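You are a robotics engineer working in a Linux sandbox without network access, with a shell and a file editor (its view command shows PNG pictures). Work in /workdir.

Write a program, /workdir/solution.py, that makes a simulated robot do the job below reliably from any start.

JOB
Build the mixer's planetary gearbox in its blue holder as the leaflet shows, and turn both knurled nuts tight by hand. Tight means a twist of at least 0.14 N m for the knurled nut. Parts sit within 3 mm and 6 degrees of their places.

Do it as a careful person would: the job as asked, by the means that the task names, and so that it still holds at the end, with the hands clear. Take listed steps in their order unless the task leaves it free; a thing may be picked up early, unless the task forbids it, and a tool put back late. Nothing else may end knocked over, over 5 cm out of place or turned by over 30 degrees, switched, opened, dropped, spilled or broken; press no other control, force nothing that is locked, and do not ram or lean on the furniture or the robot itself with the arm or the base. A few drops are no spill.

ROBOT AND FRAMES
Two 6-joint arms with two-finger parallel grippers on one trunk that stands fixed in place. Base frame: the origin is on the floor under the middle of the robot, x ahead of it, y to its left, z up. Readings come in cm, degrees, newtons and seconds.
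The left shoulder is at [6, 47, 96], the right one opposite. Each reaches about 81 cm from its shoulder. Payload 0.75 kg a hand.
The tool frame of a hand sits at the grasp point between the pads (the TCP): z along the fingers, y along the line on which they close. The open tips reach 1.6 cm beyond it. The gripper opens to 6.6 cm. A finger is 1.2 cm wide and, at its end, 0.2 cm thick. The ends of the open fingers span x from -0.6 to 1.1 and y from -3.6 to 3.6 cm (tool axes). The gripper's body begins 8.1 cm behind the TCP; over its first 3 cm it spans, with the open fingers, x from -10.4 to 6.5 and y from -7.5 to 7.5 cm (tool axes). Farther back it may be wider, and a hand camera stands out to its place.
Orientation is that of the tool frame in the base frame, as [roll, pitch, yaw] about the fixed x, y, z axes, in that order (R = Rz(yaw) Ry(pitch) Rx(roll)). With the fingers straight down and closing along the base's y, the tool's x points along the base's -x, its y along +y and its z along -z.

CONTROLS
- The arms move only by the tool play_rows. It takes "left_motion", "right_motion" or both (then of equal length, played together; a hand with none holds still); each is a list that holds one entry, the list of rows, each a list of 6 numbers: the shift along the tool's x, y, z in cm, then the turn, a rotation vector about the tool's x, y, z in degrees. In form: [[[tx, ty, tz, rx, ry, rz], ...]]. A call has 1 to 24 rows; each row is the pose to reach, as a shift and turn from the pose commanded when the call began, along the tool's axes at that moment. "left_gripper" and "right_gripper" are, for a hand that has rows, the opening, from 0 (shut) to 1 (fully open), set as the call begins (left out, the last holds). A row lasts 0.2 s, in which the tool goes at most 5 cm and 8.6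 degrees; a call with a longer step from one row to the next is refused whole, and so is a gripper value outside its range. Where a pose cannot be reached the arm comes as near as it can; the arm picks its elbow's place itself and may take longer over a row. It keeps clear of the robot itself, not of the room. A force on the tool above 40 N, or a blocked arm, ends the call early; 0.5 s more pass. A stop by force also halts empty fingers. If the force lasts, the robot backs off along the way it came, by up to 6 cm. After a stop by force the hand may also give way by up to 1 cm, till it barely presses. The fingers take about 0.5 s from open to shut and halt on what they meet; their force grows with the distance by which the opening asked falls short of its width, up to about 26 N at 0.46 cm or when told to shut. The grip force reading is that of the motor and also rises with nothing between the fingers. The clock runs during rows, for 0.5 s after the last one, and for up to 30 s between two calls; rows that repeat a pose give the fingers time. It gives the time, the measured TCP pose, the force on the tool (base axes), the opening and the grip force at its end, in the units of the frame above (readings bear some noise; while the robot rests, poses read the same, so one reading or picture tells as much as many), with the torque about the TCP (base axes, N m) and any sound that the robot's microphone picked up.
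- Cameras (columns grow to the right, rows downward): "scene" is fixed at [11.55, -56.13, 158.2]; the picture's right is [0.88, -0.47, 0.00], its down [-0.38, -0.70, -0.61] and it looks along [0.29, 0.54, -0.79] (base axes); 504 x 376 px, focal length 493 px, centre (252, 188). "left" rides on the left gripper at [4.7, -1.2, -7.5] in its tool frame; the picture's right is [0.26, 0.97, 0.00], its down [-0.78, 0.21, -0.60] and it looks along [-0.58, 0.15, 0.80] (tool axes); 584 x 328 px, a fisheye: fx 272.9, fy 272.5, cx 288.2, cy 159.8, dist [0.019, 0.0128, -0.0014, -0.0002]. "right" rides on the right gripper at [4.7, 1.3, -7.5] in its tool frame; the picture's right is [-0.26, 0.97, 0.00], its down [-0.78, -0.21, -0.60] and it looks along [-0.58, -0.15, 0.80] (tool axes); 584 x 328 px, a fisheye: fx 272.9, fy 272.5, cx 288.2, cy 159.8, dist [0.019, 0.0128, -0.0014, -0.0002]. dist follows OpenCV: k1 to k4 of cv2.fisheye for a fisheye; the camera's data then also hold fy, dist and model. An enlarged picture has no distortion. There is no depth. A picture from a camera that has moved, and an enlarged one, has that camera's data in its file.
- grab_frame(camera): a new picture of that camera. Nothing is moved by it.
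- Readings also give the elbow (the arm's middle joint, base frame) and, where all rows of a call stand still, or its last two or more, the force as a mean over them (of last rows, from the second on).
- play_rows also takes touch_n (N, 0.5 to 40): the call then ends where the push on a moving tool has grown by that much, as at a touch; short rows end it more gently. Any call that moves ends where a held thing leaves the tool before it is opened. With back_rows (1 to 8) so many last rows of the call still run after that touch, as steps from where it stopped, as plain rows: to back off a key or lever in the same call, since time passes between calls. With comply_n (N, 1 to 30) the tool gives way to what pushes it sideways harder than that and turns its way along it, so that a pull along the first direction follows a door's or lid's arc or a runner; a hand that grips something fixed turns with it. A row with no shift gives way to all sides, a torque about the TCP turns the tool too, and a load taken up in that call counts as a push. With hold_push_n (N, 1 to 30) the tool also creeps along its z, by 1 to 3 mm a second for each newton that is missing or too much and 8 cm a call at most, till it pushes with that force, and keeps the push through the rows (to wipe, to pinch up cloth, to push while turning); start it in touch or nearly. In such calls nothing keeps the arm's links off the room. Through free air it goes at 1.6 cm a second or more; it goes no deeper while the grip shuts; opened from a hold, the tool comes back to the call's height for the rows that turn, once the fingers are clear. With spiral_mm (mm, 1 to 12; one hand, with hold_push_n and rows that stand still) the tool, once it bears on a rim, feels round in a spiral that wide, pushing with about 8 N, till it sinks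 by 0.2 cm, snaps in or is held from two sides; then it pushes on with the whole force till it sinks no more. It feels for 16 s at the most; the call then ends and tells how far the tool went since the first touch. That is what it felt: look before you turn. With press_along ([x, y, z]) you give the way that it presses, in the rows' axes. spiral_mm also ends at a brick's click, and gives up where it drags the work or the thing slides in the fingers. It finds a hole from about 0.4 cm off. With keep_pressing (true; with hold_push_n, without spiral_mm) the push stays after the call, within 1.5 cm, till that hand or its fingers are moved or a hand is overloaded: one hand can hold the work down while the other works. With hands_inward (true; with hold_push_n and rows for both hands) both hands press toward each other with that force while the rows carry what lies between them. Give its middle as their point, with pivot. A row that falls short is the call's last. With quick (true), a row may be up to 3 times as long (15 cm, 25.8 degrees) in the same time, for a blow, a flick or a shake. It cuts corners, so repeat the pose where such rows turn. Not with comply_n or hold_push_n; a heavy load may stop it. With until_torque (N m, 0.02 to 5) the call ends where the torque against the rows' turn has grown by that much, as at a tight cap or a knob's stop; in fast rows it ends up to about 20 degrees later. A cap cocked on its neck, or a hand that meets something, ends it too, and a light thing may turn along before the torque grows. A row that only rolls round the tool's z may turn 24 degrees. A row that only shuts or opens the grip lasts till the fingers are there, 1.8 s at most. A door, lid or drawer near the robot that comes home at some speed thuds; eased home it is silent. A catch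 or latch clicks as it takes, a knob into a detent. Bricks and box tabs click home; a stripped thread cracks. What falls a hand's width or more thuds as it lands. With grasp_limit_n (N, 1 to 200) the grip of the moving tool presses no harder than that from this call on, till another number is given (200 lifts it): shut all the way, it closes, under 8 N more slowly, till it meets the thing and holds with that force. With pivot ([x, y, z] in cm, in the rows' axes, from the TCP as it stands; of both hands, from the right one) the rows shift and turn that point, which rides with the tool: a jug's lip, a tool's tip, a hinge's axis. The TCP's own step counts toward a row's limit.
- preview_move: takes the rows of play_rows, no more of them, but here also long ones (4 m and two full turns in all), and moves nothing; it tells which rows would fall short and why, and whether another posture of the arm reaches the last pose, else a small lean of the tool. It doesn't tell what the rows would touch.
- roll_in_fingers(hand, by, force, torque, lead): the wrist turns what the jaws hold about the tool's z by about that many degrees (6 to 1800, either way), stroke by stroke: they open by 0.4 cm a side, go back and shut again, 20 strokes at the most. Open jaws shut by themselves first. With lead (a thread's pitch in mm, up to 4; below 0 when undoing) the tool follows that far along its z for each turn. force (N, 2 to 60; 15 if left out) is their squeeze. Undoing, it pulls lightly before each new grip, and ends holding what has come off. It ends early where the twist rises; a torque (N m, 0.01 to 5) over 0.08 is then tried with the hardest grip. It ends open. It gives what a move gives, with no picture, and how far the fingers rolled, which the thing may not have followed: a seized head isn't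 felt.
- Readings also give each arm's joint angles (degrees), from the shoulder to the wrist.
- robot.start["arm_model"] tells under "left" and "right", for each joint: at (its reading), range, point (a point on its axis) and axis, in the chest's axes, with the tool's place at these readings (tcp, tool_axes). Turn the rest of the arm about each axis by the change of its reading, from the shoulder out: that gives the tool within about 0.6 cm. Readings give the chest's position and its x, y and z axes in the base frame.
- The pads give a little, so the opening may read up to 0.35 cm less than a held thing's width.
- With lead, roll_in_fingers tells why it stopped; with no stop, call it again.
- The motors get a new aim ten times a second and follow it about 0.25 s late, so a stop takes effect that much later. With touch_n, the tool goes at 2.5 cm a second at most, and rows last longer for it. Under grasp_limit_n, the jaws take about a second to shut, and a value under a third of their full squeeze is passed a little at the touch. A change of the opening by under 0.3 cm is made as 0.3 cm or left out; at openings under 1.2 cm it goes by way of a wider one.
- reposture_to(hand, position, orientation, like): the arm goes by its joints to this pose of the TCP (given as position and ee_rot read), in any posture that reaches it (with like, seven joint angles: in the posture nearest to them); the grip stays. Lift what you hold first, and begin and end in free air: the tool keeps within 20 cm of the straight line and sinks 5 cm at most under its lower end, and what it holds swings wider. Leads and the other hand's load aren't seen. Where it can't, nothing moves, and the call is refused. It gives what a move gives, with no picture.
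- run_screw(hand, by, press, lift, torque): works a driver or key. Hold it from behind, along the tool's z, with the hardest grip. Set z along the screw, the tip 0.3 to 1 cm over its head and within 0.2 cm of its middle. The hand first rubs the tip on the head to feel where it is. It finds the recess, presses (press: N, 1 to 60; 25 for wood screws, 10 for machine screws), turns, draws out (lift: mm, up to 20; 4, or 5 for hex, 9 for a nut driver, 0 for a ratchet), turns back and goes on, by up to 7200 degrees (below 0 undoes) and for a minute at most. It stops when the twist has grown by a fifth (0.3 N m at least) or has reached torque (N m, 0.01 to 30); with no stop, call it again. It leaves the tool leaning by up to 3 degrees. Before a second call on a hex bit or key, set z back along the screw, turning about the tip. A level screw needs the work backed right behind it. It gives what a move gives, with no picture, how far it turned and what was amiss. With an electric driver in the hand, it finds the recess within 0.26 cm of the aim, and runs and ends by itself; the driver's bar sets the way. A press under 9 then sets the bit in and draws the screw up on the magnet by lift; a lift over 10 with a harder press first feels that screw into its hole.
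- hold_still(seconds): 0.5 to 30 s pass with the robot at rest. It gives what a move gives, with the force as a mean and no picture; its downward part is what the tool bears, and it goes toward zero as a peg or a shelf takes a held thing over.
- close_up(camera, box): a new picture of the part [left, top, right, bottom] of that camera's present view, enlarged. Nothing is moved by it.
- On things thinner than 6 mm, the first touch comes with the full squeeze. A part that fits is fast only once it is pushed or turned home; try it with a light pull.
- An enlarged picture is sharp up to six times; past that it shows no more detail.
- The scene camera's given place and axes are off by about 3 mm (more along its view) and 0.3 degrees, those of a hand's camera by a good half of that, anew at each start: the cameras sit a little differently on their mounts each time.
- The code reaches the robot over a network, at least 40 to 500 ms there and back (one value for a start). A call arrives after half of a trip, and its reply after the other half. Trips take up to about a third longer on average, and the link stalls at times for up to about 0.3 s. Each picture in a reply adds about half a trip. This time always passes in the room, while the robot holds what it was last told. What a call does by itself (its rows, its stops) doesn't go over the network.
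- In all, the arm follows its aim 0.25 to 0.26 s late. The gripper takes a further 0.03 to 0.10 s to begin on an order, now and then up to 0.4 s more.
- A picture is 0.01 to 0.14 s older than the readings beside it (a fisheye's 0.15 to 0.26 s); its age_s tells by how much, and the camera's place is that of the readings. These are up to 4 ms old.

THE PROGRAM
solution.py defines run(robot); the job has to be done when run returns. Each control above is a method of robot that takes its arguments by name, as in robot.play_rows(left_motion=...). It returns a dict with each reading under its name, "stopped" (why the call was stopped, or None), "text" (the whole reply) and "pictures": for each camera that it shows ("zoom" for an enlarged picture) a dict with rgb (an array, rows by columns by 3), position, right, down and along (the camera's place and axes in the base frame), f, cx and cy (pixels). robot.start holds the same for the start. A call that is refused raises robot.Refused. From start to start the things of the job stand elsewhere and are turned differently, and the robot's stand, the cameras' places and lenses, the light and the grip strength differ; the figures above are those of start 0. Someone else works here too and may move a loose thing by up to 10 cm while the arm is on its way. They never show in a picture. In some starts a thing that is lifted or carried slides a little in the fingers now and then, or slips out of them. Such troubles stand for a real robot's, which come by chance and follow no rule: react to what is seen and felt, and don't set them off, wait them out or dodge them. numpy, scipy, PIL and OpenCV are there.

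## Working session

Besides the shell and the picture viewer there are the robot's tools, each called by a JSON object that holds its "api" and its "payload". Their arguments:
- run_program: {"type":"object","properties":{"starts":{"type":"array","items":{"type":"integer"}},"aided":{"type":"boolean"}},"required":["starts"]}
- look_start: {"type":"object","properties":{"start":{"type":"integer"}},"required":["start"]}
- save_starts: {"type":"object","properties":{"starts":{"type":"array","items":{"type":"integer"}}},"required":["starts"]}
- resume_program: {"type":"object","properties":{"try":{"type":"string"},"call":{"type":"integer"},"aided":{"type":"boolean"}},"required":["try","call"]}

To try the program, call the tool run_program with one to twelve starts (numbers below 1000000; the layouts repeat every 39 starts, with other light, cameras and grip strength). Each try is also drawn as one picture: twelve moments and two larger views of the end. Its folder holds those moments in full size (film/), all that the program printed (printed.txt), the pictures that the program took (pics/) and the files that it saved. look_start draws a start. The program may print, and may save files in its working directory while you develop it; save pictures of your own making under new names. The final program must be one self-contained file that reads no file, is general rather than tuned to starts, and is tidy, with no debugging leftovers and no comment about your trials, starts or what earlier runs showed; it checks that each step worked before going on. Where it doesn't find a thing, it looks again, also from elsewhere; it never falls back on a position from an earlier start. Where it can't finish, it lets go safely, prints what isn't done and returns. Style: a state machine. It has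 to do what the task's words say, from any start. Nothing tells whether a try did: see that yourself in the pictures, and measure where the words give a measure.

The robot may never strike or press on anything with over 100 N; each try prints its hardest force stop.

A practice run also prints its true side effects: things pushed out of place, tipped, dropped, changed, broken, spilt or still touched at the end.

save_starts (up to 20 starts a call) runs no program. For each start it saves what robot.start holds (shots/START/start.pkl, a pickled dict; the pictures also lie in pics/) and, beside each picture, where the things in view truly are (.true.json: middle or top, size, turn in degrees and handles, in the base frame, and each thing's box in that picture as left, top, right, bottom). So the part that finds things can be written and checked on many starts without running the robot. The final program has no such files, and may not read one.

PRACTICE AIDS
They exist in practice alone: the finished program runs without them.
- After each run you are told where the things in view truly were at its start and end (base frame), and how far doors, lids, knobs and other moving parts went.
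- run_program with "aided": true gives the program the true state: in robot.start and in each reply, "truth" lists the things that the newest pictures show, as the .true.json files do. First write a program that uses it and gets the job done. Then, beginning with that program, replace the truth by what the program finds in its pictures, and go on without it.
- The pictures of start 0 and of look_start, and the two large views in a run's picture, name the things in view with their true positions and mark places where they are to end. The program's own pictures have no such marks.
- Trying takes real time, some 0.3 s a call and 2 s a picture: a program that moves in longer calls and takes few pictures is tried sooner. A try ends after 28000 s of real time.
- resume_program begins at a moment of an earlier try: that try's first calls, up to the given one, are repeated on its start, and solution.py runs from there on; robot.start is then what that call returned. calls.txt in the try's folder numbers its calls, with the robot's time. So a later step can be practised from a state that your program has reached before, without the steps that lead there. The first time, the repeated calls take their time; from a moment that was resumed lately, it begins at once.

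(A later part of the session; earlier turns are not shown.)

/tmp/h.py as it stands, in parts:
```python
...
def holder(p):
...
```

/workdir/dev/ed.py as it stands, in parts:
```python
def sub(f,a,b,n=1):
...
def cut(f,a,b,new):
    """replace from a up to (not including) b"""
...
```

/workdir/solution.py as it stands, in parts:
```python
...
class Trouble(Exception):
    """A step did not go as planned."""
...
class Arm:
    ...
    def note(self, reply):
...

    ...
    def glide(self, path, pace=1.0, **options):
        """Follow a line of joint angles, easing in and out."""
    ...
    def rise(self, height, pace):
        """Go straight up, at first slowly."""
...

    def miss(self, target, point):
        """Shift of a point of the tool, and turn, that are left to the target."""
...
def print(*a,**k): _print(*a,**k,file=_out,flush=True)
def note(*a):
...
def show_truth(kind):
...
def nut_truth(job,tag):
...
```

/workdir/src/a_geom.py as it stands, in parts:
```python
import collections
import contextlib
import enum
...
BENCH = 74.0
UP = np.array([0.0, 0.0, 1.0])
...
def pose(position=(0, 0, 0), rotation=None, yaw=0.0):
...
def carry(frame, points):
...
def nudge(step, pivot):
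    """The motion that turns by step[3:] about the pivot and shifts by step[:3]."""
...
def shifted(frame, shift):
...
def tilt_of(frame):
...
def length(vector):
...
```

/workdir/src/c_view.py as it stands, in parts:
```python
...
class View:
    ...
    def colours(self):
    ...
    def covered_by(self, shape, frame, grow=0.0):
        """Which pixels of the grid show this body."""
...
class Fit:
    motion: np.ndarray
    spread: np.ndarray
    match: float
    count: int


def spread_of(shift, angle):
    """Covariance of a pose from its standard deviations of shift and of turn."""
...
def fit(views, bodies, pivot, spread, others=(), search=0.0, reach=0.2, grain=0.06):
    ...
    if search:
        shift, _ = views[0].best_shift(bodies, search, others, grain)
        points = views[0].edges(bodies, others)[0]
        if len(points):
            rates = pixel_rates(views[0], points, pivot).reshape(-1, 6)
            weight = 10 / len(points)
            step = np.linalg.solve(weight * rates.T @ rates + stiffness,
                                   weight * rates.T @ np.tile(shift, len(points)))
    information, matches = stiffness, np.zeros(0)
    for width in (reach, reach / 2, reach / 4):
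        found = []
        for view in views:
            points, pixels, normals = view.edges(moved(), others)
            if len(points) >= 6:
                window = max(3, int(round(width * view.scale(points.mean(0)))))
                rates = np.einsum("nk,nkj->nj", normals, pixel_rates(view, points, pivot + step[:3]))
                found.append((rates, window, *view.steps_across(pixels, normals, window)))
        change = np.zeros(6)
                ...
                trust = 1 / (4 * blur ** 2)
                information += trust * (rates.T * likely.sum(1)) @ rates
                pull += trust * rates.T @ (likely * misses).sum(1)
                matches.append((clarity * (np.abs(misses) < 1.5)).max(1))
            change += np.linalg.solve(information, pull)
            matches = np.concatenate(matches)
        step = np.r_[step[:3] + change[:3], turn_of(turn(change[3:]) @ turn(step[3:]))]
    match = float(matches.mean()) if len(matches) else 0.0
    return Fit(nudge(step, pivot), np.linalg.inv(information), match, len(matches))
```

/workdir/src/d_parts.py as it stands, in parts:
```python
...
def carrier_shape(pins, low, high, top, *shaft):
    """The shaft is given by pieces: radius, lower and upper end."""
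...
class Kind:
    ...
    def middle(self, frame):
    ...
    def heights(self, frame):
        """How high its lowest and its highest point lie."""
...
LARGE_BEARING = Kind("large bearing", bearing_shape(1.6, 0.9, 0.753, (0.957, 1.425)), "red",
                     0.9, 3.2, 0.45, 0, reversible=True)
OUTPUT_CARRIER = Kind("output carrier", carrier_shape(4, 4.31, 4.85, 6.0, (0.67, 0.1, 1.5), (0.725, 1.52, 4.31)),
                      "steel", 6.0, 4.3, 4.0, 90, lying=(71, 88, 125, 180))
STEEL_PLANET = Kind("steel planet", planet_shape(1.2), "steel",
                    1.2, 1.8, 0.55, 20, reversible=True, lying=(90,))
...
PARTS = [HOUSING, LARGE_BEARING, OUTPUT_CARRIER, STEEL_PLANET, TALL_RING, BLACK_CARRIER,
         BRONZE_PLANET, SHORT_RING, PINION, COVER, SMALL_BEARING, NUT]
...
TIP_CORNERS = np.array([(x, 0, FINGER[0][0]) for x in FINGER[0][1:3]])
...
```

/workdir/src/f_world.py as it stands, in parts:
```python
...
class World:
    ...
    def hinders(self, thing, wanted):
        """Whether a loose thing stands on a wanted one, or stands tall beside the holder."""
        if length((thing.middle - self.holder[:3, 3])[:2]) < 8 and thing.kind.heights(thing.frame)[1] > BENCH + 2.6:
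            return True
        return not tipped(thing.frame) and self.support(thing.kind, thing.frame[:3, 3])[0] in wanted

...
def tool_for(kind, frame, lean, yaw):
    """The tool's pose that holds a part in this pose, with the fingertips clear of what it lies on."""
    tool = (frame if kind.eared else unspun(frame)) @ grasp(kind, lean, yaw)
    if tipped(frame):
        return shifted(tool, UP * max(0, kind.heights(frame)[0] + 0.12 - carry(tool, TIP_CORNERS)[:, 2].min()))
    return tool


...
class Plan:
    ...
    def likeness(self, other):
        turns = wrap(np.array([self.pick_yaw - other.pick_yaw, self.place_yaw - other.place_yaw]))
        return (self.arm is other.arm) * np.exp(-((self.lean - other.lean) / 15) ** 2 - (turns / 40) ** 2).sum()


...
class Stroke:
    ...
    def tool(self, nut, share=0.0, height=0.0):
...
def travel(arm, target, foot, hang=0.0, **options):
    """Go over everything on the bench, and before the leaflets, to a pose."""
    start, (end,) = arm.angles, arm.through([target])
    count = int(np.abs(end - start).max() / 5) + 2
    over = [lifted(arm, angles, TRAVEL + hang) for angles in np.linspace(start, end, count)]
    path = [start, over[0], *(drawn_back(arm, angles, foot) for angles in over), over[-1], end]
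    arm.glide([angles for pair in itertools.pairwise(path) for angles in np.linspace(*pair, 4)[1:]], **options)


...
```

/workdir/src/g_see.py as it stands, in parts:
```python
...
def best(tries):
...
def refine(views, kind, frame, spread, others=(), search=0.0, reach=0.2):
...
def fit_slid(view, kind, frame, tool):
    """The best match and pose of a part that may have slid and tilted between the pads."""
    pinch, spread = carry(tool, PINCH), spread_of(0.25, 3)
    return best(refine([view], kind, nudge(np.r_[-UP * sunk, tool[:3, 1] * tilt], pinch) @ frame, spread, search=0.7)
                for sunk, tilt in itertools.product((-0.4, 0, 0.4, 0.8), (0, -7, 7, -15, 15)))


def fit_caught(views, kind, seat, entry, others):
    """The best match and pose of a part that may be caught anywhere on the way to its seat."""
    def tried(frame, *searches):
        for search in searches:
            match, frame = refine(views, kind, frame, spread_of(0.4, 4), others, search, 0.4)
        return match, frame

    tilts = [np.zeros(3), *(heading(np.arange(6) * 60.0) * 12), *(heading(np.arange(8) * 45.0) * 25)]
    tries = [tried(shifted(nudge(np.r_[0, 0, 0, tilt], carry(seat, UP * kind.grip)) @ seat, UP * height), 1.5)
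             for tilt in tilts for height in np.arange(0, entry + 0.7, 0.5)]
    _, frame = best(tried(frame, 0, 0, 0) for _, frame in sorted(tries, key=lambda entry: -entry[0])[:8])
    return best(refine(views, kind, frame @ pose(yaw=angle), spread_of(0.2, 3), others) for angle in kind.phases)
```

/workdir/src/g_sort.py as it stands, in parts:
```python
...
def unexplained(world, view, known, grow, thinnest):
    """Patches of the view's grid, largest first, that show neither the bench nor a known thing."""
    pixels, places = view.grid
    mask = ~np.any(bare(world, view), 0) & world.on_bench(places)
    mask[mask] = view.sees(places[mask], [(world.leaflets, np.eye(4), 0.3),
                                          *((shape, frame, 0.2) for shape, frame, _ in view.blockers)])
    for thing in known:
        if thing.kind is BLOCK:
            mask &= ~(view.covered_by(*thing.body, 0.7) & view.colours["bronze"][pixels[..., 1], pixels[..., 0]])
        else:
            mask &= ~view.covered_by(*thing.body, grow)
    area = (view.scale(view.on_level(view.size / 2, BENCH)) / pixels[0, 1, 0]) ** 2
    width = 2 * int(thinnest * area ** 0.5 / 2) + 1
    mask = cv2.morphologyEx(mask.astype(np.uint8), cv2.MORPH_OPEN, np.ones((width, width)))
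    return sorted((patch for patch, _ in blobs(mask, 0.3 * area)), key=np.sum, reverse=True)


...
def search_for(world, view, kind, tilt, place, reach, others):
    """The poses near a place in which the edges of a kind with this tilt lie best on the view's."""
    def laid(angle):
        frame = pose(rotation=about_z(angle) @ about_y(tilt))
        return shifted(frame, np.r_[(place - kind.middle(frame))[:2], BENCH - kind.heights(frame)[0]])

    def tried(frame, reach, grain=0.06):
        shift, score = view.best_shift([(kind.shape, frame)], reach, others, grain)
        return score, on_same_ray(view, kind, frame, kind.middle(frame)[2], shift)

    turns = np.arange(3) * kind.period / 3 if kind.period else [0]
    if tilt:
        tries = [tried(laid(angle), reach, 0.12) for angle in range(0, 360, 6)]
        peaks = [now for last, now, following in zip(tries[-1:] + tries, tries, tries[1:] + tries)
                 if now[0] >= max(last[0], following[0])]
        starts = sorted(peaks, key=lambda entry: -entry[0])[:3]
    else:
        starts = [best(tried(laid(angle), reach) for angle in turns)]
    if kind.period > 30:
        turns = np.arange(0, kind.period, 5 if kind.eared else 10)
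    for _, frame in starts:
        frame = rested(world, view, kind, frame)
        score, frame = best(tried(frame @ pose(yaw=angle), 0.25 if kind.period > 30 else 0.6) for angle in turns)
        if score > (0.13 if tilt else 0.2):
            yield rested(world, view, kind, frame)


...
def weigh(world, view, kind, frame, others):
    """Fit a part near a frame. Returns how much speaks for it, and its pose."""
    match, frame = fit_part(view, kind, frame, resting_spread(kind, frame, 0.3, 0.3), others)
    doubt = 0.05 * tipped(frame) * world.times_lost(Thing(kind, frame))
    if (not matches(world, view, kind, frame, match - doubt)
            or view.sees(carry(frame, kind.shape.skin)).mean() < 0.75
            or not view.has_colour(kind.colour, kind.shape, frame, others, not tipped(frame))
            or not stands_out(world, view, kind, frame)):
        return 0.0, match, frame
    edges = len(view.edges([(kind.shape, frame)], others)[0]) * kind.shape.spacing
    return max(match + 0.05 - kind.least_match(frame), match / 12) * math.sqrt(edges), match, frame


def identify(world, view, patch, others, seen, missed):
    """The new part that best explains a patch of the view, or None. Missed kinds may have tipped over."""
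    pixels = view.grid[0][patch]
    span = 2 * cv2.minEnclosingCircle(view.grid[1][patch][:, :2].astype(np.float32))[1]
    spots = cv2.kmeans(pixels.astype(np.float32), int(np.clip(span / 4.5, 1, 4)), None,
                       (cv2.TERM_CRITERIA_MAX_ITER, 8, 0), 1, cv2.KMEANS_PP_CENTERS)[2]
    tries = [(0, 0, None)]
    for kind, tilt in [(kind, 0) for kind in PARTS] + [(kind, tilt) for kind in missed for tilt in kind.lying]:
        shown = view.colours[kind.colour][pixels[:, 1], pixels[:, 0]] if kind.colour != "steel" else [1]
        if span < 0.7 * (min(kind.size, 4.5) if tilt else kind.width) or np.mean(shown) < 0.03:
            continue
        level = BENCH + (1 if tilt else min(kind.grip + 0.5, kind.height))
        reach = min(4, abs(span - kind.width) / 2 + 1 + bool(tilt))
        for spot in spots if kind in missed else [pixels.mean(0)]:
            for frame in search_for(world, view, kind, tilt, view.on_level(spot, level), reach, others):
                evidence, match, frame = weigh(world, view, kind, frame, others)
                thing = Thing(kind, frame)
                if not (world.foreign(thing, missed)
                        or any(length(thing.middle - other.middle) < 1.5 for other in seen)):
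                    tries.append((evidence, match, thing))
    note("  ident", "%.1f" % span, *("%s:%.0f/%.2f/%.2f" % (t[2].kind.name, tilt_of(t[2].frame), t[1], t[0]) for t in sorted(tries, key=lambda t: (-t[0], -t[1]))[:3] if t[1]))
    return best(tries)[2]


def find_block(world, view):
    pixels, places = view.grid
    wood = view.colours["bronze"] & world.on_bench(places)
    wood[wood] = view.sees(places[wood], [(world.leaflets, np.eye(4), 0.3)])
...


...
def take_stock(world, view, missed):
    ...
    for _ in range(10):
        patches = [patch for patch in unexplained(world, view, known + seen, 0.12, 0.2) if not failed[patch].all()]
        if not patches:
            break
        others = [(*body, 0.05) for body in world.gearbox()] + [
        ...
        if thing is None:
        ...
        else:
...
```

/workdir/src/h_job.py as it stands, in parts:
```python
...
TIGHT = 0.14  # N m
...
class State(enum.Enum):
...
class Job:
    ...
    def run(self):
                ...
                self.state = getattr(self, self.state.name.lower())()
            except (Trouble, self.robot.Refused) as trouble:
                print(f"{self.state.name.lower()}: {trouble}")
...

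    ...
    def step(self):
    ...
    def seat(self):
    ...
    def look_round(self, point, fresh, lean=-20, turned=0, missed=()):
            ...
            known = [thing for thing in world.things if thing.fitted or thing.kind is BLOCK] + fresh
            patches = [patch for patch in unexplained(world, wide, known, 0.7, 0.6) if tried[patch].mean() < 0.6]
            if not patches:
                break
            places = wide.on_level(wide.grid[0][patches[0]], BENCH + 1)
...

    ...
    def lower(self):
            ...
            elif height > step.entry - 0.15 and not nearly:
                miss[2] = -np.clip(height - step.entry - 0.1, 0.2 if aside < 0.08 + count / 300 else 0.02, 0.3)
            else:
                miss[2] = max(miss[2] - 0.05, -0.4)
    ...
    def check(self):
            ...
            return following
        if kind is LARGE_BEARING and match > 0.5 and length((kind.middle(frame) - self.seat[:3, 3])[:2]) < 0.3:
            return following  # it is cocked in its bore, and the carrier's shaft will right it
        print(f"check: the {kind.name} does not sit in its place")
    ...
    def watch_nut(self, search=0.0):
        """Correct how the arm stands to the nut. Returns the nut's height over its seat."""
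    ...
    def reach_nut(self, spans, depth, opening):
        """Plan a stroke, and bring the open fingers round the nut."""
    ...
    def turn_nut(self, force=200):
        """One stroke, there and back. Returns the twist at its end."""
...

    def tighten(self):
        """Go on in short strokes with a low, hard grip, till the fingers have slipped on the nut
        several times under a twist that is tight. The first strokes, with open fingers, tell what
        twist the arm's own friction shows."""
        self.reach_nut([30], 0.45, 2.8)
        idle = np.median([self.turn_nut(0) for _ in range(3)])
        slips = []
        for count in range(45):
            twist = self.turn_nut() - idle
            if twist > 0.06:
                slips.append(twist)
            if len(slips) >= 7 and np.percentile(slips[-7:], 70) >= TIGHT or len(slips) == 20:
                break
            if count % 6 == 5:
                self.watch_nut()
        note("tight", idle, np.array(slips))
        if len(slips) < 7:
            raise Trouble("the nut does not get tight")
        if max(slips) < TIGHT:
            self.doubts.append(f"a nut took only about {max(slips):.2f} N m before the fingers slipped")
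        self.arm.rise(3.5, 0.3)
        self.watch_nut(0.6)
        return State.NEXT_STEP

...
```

```bash
cd /workdir; python3 - <<'E'
exec(open('dev/ed.py').read())
H='src/h_job.py'
cut(H,"    def tighten(self):","        self.arm.rise(3.5, 0.3)\n        self.watch_nut(0.6)\n        return State.NEXT_STEP",'''    def tighten(self):
        """Go on in short strokes with a low, hard grip, till the fingers have slipped on the nut many
        times under a twist that is well over tight. The first strokes, with open fingers, tell what
        twist the arm's own friction shows."""
        self.reach_nut([30], 0.45, 2.8)
        idle = np.median([self.turn_nut(0) for _ in range(3)])
        slips, felt = [], 0.0
        for count in range(45):
            twist = self.turn_nut() - idle
            if twist > 0.06:
                slips.append(twist)
                felt = np.percentile(slips, 80)
            if len(slips) >= (10 if felt > 1.25 * TIGHT else 22):
                break
            if count % 6 == 5:
                self.watch_nut()
        note("tight", idle, felt, np.array(slips))
        if len(slips) < 7 or (felt < TIGHT and not self.failed_strokes):
            raise Trouble("the nut does not get tight")
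        if felt < TIGHT:
            self.doubts.append(f"a nut showed a twist of only {felt:.2f} N m when the fingers slipped")
''')
sub(H,"except (Trouble, self.robot.Refused) as trouble:","except (Trouble, self.robot.Refused, ValueError, IndexError, cv2.error) as trouble:")
sub(H,'''            patches = [patch for patch in unexplained(world, wide, known, 0.7, 0.6) if tried[patch].mean() < 0.6]
''','''            patches = [patch for patch in unexplained(world, wide, known, 0.7, 0.6)
                       if tried[patch].mean() < 0.6]
''')
sub(H,'''                miss[2] = -np.clip(height - step.entry - 0.1, 0.2 if aside < 0.08 + count / 300 else 0.02, 0.3)
''','''                centred = aside < 0.08 + count / 300
                miss[2] = -np.clip(height - step.entry - 0.1, 0.2 if centred else 0.02, 0.3)
''')
sub(H,'''        if kind is LARGE_BEARING and match > 0.5 and length((kind.middle(frame) - self.seat[:3, 3])[:2]) < 0.3:
''','''        aside = length((kind.middle(frame) - self.seat[:3, 3])[:2])
        if kind is LARGE_BEARING and match > 0.5 and aside < 0.3:
''')
S='src/g_sort.py'
sub(S,"return 0.0, match, frame","return 0.0, frame")
sub(S,"* math.sqrt(edges), match, frame","* math.sqrt(edges), frame")
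sub(S,"tries = [(0, 0, None)]","tries = [(0, None)]")
sub(S,"evidence, match, frame = weigh","evidence, frame = weigh")
sub(S,"tries.append((evidence, match, thing))","tries.append((evidence, thing))")
cut(S,'    note("  ident"',"\n\ndef find_block",'''    note("  ident", "%.1f" % span, *("%s:%.0f/%.2f" % (t[1].kind.name, tilt_of(t[1].frame), t[0]) for t in sorted(tries, key=lambda t: -t[0])[:3] if t[0]))
    return best(tries)[1]
''')
sub(S,'''            mask &= ~(view.covered_by(*thing.body, 0.7) & view.colours["bronze"][pixels[..., 1], pixels[..., 0]])
''','''            wooden = view.colours["bronze"][pixels[..., 1], pixels[..., 0]]
            mask &= ~(view.covered_by(*thing.body, 0.7) & wooden)
''')
sub(S,'''        score, frame = best(tried(frame @ pose(yaw=angle), 0.25 if kind.period > 30 else 0.6) for angle in turns)
''','''        score, frame = best(tried(frame @ pose(yaw=angle), 0.25 if kind.period > 30 else 0.6)
                            for angle in turns)
''')
sub(S,'''    for kind, tilt in [(kind, 0) for kind in PARTS] + [(kind, tilt) for kind in missed for tilt in kind.lying]:
''','''    lying = [(kind, tilt) for kind in missed for tilt in kind.lying]
    for kind, tilt in [(kind, 0) for kind in PARTS] + lying:
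''')
sub(S,'''        patches = [patch for patch in unexplained(world, view, known + seen, 0.12, 0.2) if not failed[patch].all()]
''','''        patches = [patch for patch in unexplained(world, view, known + seen, 0.12, 0.2)
                   if not failed[patch].all()]
''')
G='src/g_see.py'
sub(G,'''    return best(refine([view], kind, nudge(np.r_[-UP * sunk, tool[:3, 1] * tilt], pinch) @ frame, spread, search=0.7)
                for sunk, tilt in itertools.product((-0.4, 0, 0.4, 0.8), (0, -7, 7, -15, 15)))
''','''    starts = [nudge(np.r_[-UP * sunk, tool[:3, 1] * tilt], pinch) @ frame
              for sunk, tilt in itertools.product((-0.4, 0, 0.4, 0.8), (0, -7, 7, -15, 15))]
    return best(refine([view], kind, start, spread, search=0.7) for start in starts)
''')
sub(G,'''    return best(refine(views, kind, frame @ pose(yaw=angle), spread_of(0.2, 3), others) for angle in kind.phases)
''','''    return best(refine(views, kind, frame @ pose(yaw=angle), spread_of(0.2, 3), others)
                for angle in kind.phases)
''')
W='src/f_world.py'
sub(W,'''        if length((thing.middle - self.holder[:3, 3])[:2]) < 8 and thing.kind.heights(thing.frame)[1] > BENCH + 2.6:
''','''        beside = length((thing.middle - self.holder[:3, 3])[:2]) < 8
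        if beside and thing.kind.heights(thing.frame)[1] > BENCH + 2.6:
''')
sub(W,'''        return shifted(tool, UP * max(0, kind.heights(frame)[0] + 0.12 - carry(tool, TIP_CORNERS)[:, 2].min()))
''','''        tips = carry(tool, TIP_CORNERS)[:, 2].min()
        return shifted(tool, UP * max(0, kind.heights(frame)[0] + 0.12 - tips))
''')
sub(W,'''        return (self.arm is other.arm) * np.exp(-((self.lean - other.lean) / 15) ** 2 - (turns / 40) ** 2).sum()
''','''        apart = ((self.lean - other.lean) / 15) ** 2 + (turns / 40) ** 2
        return (self.arm is other.arm) * np.exp(-apart).sum()
''')
sub(W,'''    arm.glide([angles for pair in itertools.pairwise(path) for angles in np.linspace(*pair, 4)[1:]], **options)
''','''    fine = [angles for pair in itertools.pairwise(path) for angles in np.linspace(*pair, 4)[1:]]
    arm.glide(fine, **options)
''')
sub('src/d_parts.py','''OUTPUT_CARRIER = Kind("output carrier", carrier_shape(4, 4.31, 4.85, 6.0, (0.67, 0.1, 1.5), (0.725, 1.52, 4.31)),
                      "steel", 6.0,''','''OUTPUT_CARRIER = Kind("output carrier",
                      carrier_shape(4, 4.31, 4.85, 6.0, (0.67, 0.1, 1.5), (0.725, 1.52, 4.31)), "steel",
                      6.0,''')
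sub('src/c_view.py',"    motion: np.ndarray\n    spread: np.ndarray\n","    motion: np.ndarray\n")
sub('src/c_view.py',"Fit(nudge(step, pivot), np.linalg.inv(information), match, len(matches))","Fit(nudge(step, pivot), match, len(matches))")
sub('src/c_view.py',"    information, matches = stiffness, np.zeros(0)\n","")
sub('src/a_geom.py',"import collections\n",'''"""Builds the mixer's planetary gearbox in its blue holder, and turns both knurled nuts tight.

The holder and the parts are found by fitting their shapes to the edges in the cameras' pictures.
The arms lie well off their readings, so each one is calibrated on the holder, and every grasp and
every insertion is steered by close views from the hand's camera. Job, at the end, is the state
machine. It follows the leaflet's order, checks each part in its place before it goes on, and looks
for any part that was moved or dropped.
"""

import collections
''')
E
grep -n "\.spread" src/*.py
cat > mk <<'E'
#!/bin/sh
# mk [dev modules]   (R=run:call resumes from that checkpoint); no modules: the clean program
cd /workdir
if [ $# = 0 ]; then python3 - <<'P'
import glob,re
s='\n\n\n'.join(open(f).read().strip('\n') for f in sorted(glob.glob('src/*.py')))+'\n'
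s=''.join(l for l in s.splitlines(True) if not l.lstrip().startswith(('note(','show_truth(','nut_truth(','trace ','trace.')))
open('solution.py','w').write(s)
P
else (for f in src/*.py; do cat $f; printf '\n\n'; done; for f in "$@"; do cat dev/$f.py; done
if [ -n "$R" ]; then python3 - <<P
import glob,base64
r,c='$R'.split(':'); f=glob.glob('runs/%s*/state_%04d.pkl'%(r,int(c)))[0]
print('RESUME=%r'%base64.b64encode(open(f,'rb').read()))
P
fi; [ -n "$U" ] && echo "UPTO=$U") > solution.py; fi; python3 -m py_compile solution.py
E
./mk; awk 'length>110{print FILENAME": "FNR": "length}' solution.py; wc solution.py; grep -n "note\b\|truth\|trace" solution.py
cat > /tmp/lint.py <<'E'
import ast,builtins,re,symtable
src=open('/workdir/solution.py').read(); t=ast.parse(src)
top=symtable.symtable(src,'s','exec'); G={s.get_name() for s in top.get_symbols() if s.is_assigned() or s.is_imported() or s.is_namespace()}
def walk(tb):
    for s in tb.get_symbols():
        n=s.get_name()
        if s.is_global() and n not in G and not hasattr(builtins,n): print('undefined',n,tb.get_name())
    for c in tb.get_children(): walk(c)
walk(top)
for f in ast.walk(t):
    if isinstance(f,ast.FunctionDef):
        st={n.id for n in ast.walk(f) if isinstance(n,ast.Name) and isinstance(n.ctx,ast.Store)}|{a.arg for a in f.args.args}
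        ld={n.id for n in ast.walk(f) if isinstance(n,ast.Name) and isinstance(n.ctx,ast.Load)}
        if st-ld-{'_','self'}: print('unused in',f.name,st-ld-{'_','self'})
names={n.name for n in ast.walk(t) if isinstance(n,(ast.FunctionDef,ast.ClassDef))}|G|{n.attr for n in ast.walk(t) if isinstance(n,ast.Attribute) and isinstance(n.ctx,ast.Store)}
for n in sorted(names):
    if len(re.findall(r'\b%s\b'%n,src))<2 and n.upper() not in src: print('never used',n)
E
python3 /tmp/lint.py
```

```text
  2456  13758 116704 solution.py
821:        self.note(robot.start)
831:    def note(self, reply):
867:            self.note(reply)
880:        self.note(self.robot.reposture_to(
unused in find_turn {'match'}
```

```bash
cd /workdir; ls; cat mk; wc -l src/*.py; grep -n "def find_turn" -A32 src/g_see.py
```

```text
__pycache__
dev
mk
mk2
pics
runs
sheet
shots
solution.py
src
start0
tile.py
v
#!/bin/sh
# mk [dev modules]   (R=run:call resumes from that checkpoint); no modules: the clean program
cd /workdir
if [ $# = 0 ]; then python3 - <<'P'
import glob,re
s='\n\n\n'.join(open(f).read().strip('\n') for f in sorted(glob.glob('src/*.py')))+'\n'
s=''.join(l for l in s.splitlines(True) if not l.lstrip().startswith(('note(','show_truth(','nut_truth(','trace ','trace.')))
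open('solution.py','w').write(s)
P
else (for f in src/*.py; do cat $f; printf '\n\n'; done; for f in "$@"; do cat dev/$f.py; done
if [ -n "$R" ]; then python3 - <<P
import glob,base64
r,c='$R'.split(':'); f=glob.glob('runs/%s*/state_%04d.pkl'%(r,int(c)))[0]
print('RESUME=%r'%base64.b64encode(open(f,'rb').read()))
P
fi; [ -n "$U" ] && echo "UPTO=$U") > solution.py; fi; python3 -m py_compile solution.py
   131 src/a_geom.py
   138 src/b_shape.py
   278 src/c_view.py
   200 src/d_parts.py
   287 src/e_arm.py
   410 src/f_world.py
   173 src/g_see.py
   185 src/g_sort.py
   670 src/h_job.py
  2472 total
88:def find_turn(view, group, parts, others, angles, doubt, reach):
89-    """The motion by which a group among the parts has turned about its axis, tried from these angles."""
90-    pivot, spread = group[0].frame[:3, 3], spread_of([0.03, 0.03, 0.002], [0.01, 0.01, doubt])
91-    others = others + [(*thing.body, 0.02) for thing in parts if thing not in group]
92-
93-    def tried(angle):
94-        start = nudge(np.r_[0, 0, 0, 0, 0, angle], pivot)
95-        bodies = [(thing.kind.shape, start @ thing.frame) for thing in group]
96-        found = fit([view], bodies, pivot, spread, others, reach=reach)
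97-        return (found.match - 0.25) * found.count - 6 * (angle != 0), found.motion @ start
98-
99-    match, motion = best(map(tried, angles))
100-    note("turned", group[0].kind.name, match, gap(motion @ group[0].frame, group[0].frame))
101-    return motion
102-
103-
104-def fit_gearbox(view, holder, built, in_front, point, search):
105-    """How well the gearbox matches a view, the motion by which it appears moved, and its parts'
106-    poses. It has some play in its holder, and the carrier on top turns freely with its planets."""
107-    motion, parts = np.eye(4), [replace(thing) for thing in built]
108-    casing = [thing for thing in parts if thing.kind.eared]
109-    carriers = [[thing for thing in parts[carrier:] if not thing.kind.eared]
110-                for carrier, covered in ((2, 7), (8, 13)) if carrier < len(parts) <= covered]
111-    for search in (search, 0):
112-        bodies = [(HOLDER, motion @ holder)] + [thing.body for thing in parts]
113-        found = fit([view], bodies, point, spread_of(0.4, 0.7), in_front, search, 0.25)
114-        note("gearbox", found.match, found.count, gap(found.motion @ pose(point), pose(point)))
115-        motion = found.motion @ motion
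116-        move(parts, found.motion)
117-        others = [*in_front, (HOLDER, motion @ holder, 0)]
118-        if casing:
119-            move(parts, find_turn(view, casing, parts, others, (0, -3, 3), 1, 0.15))
120-        for group in carriers:
```

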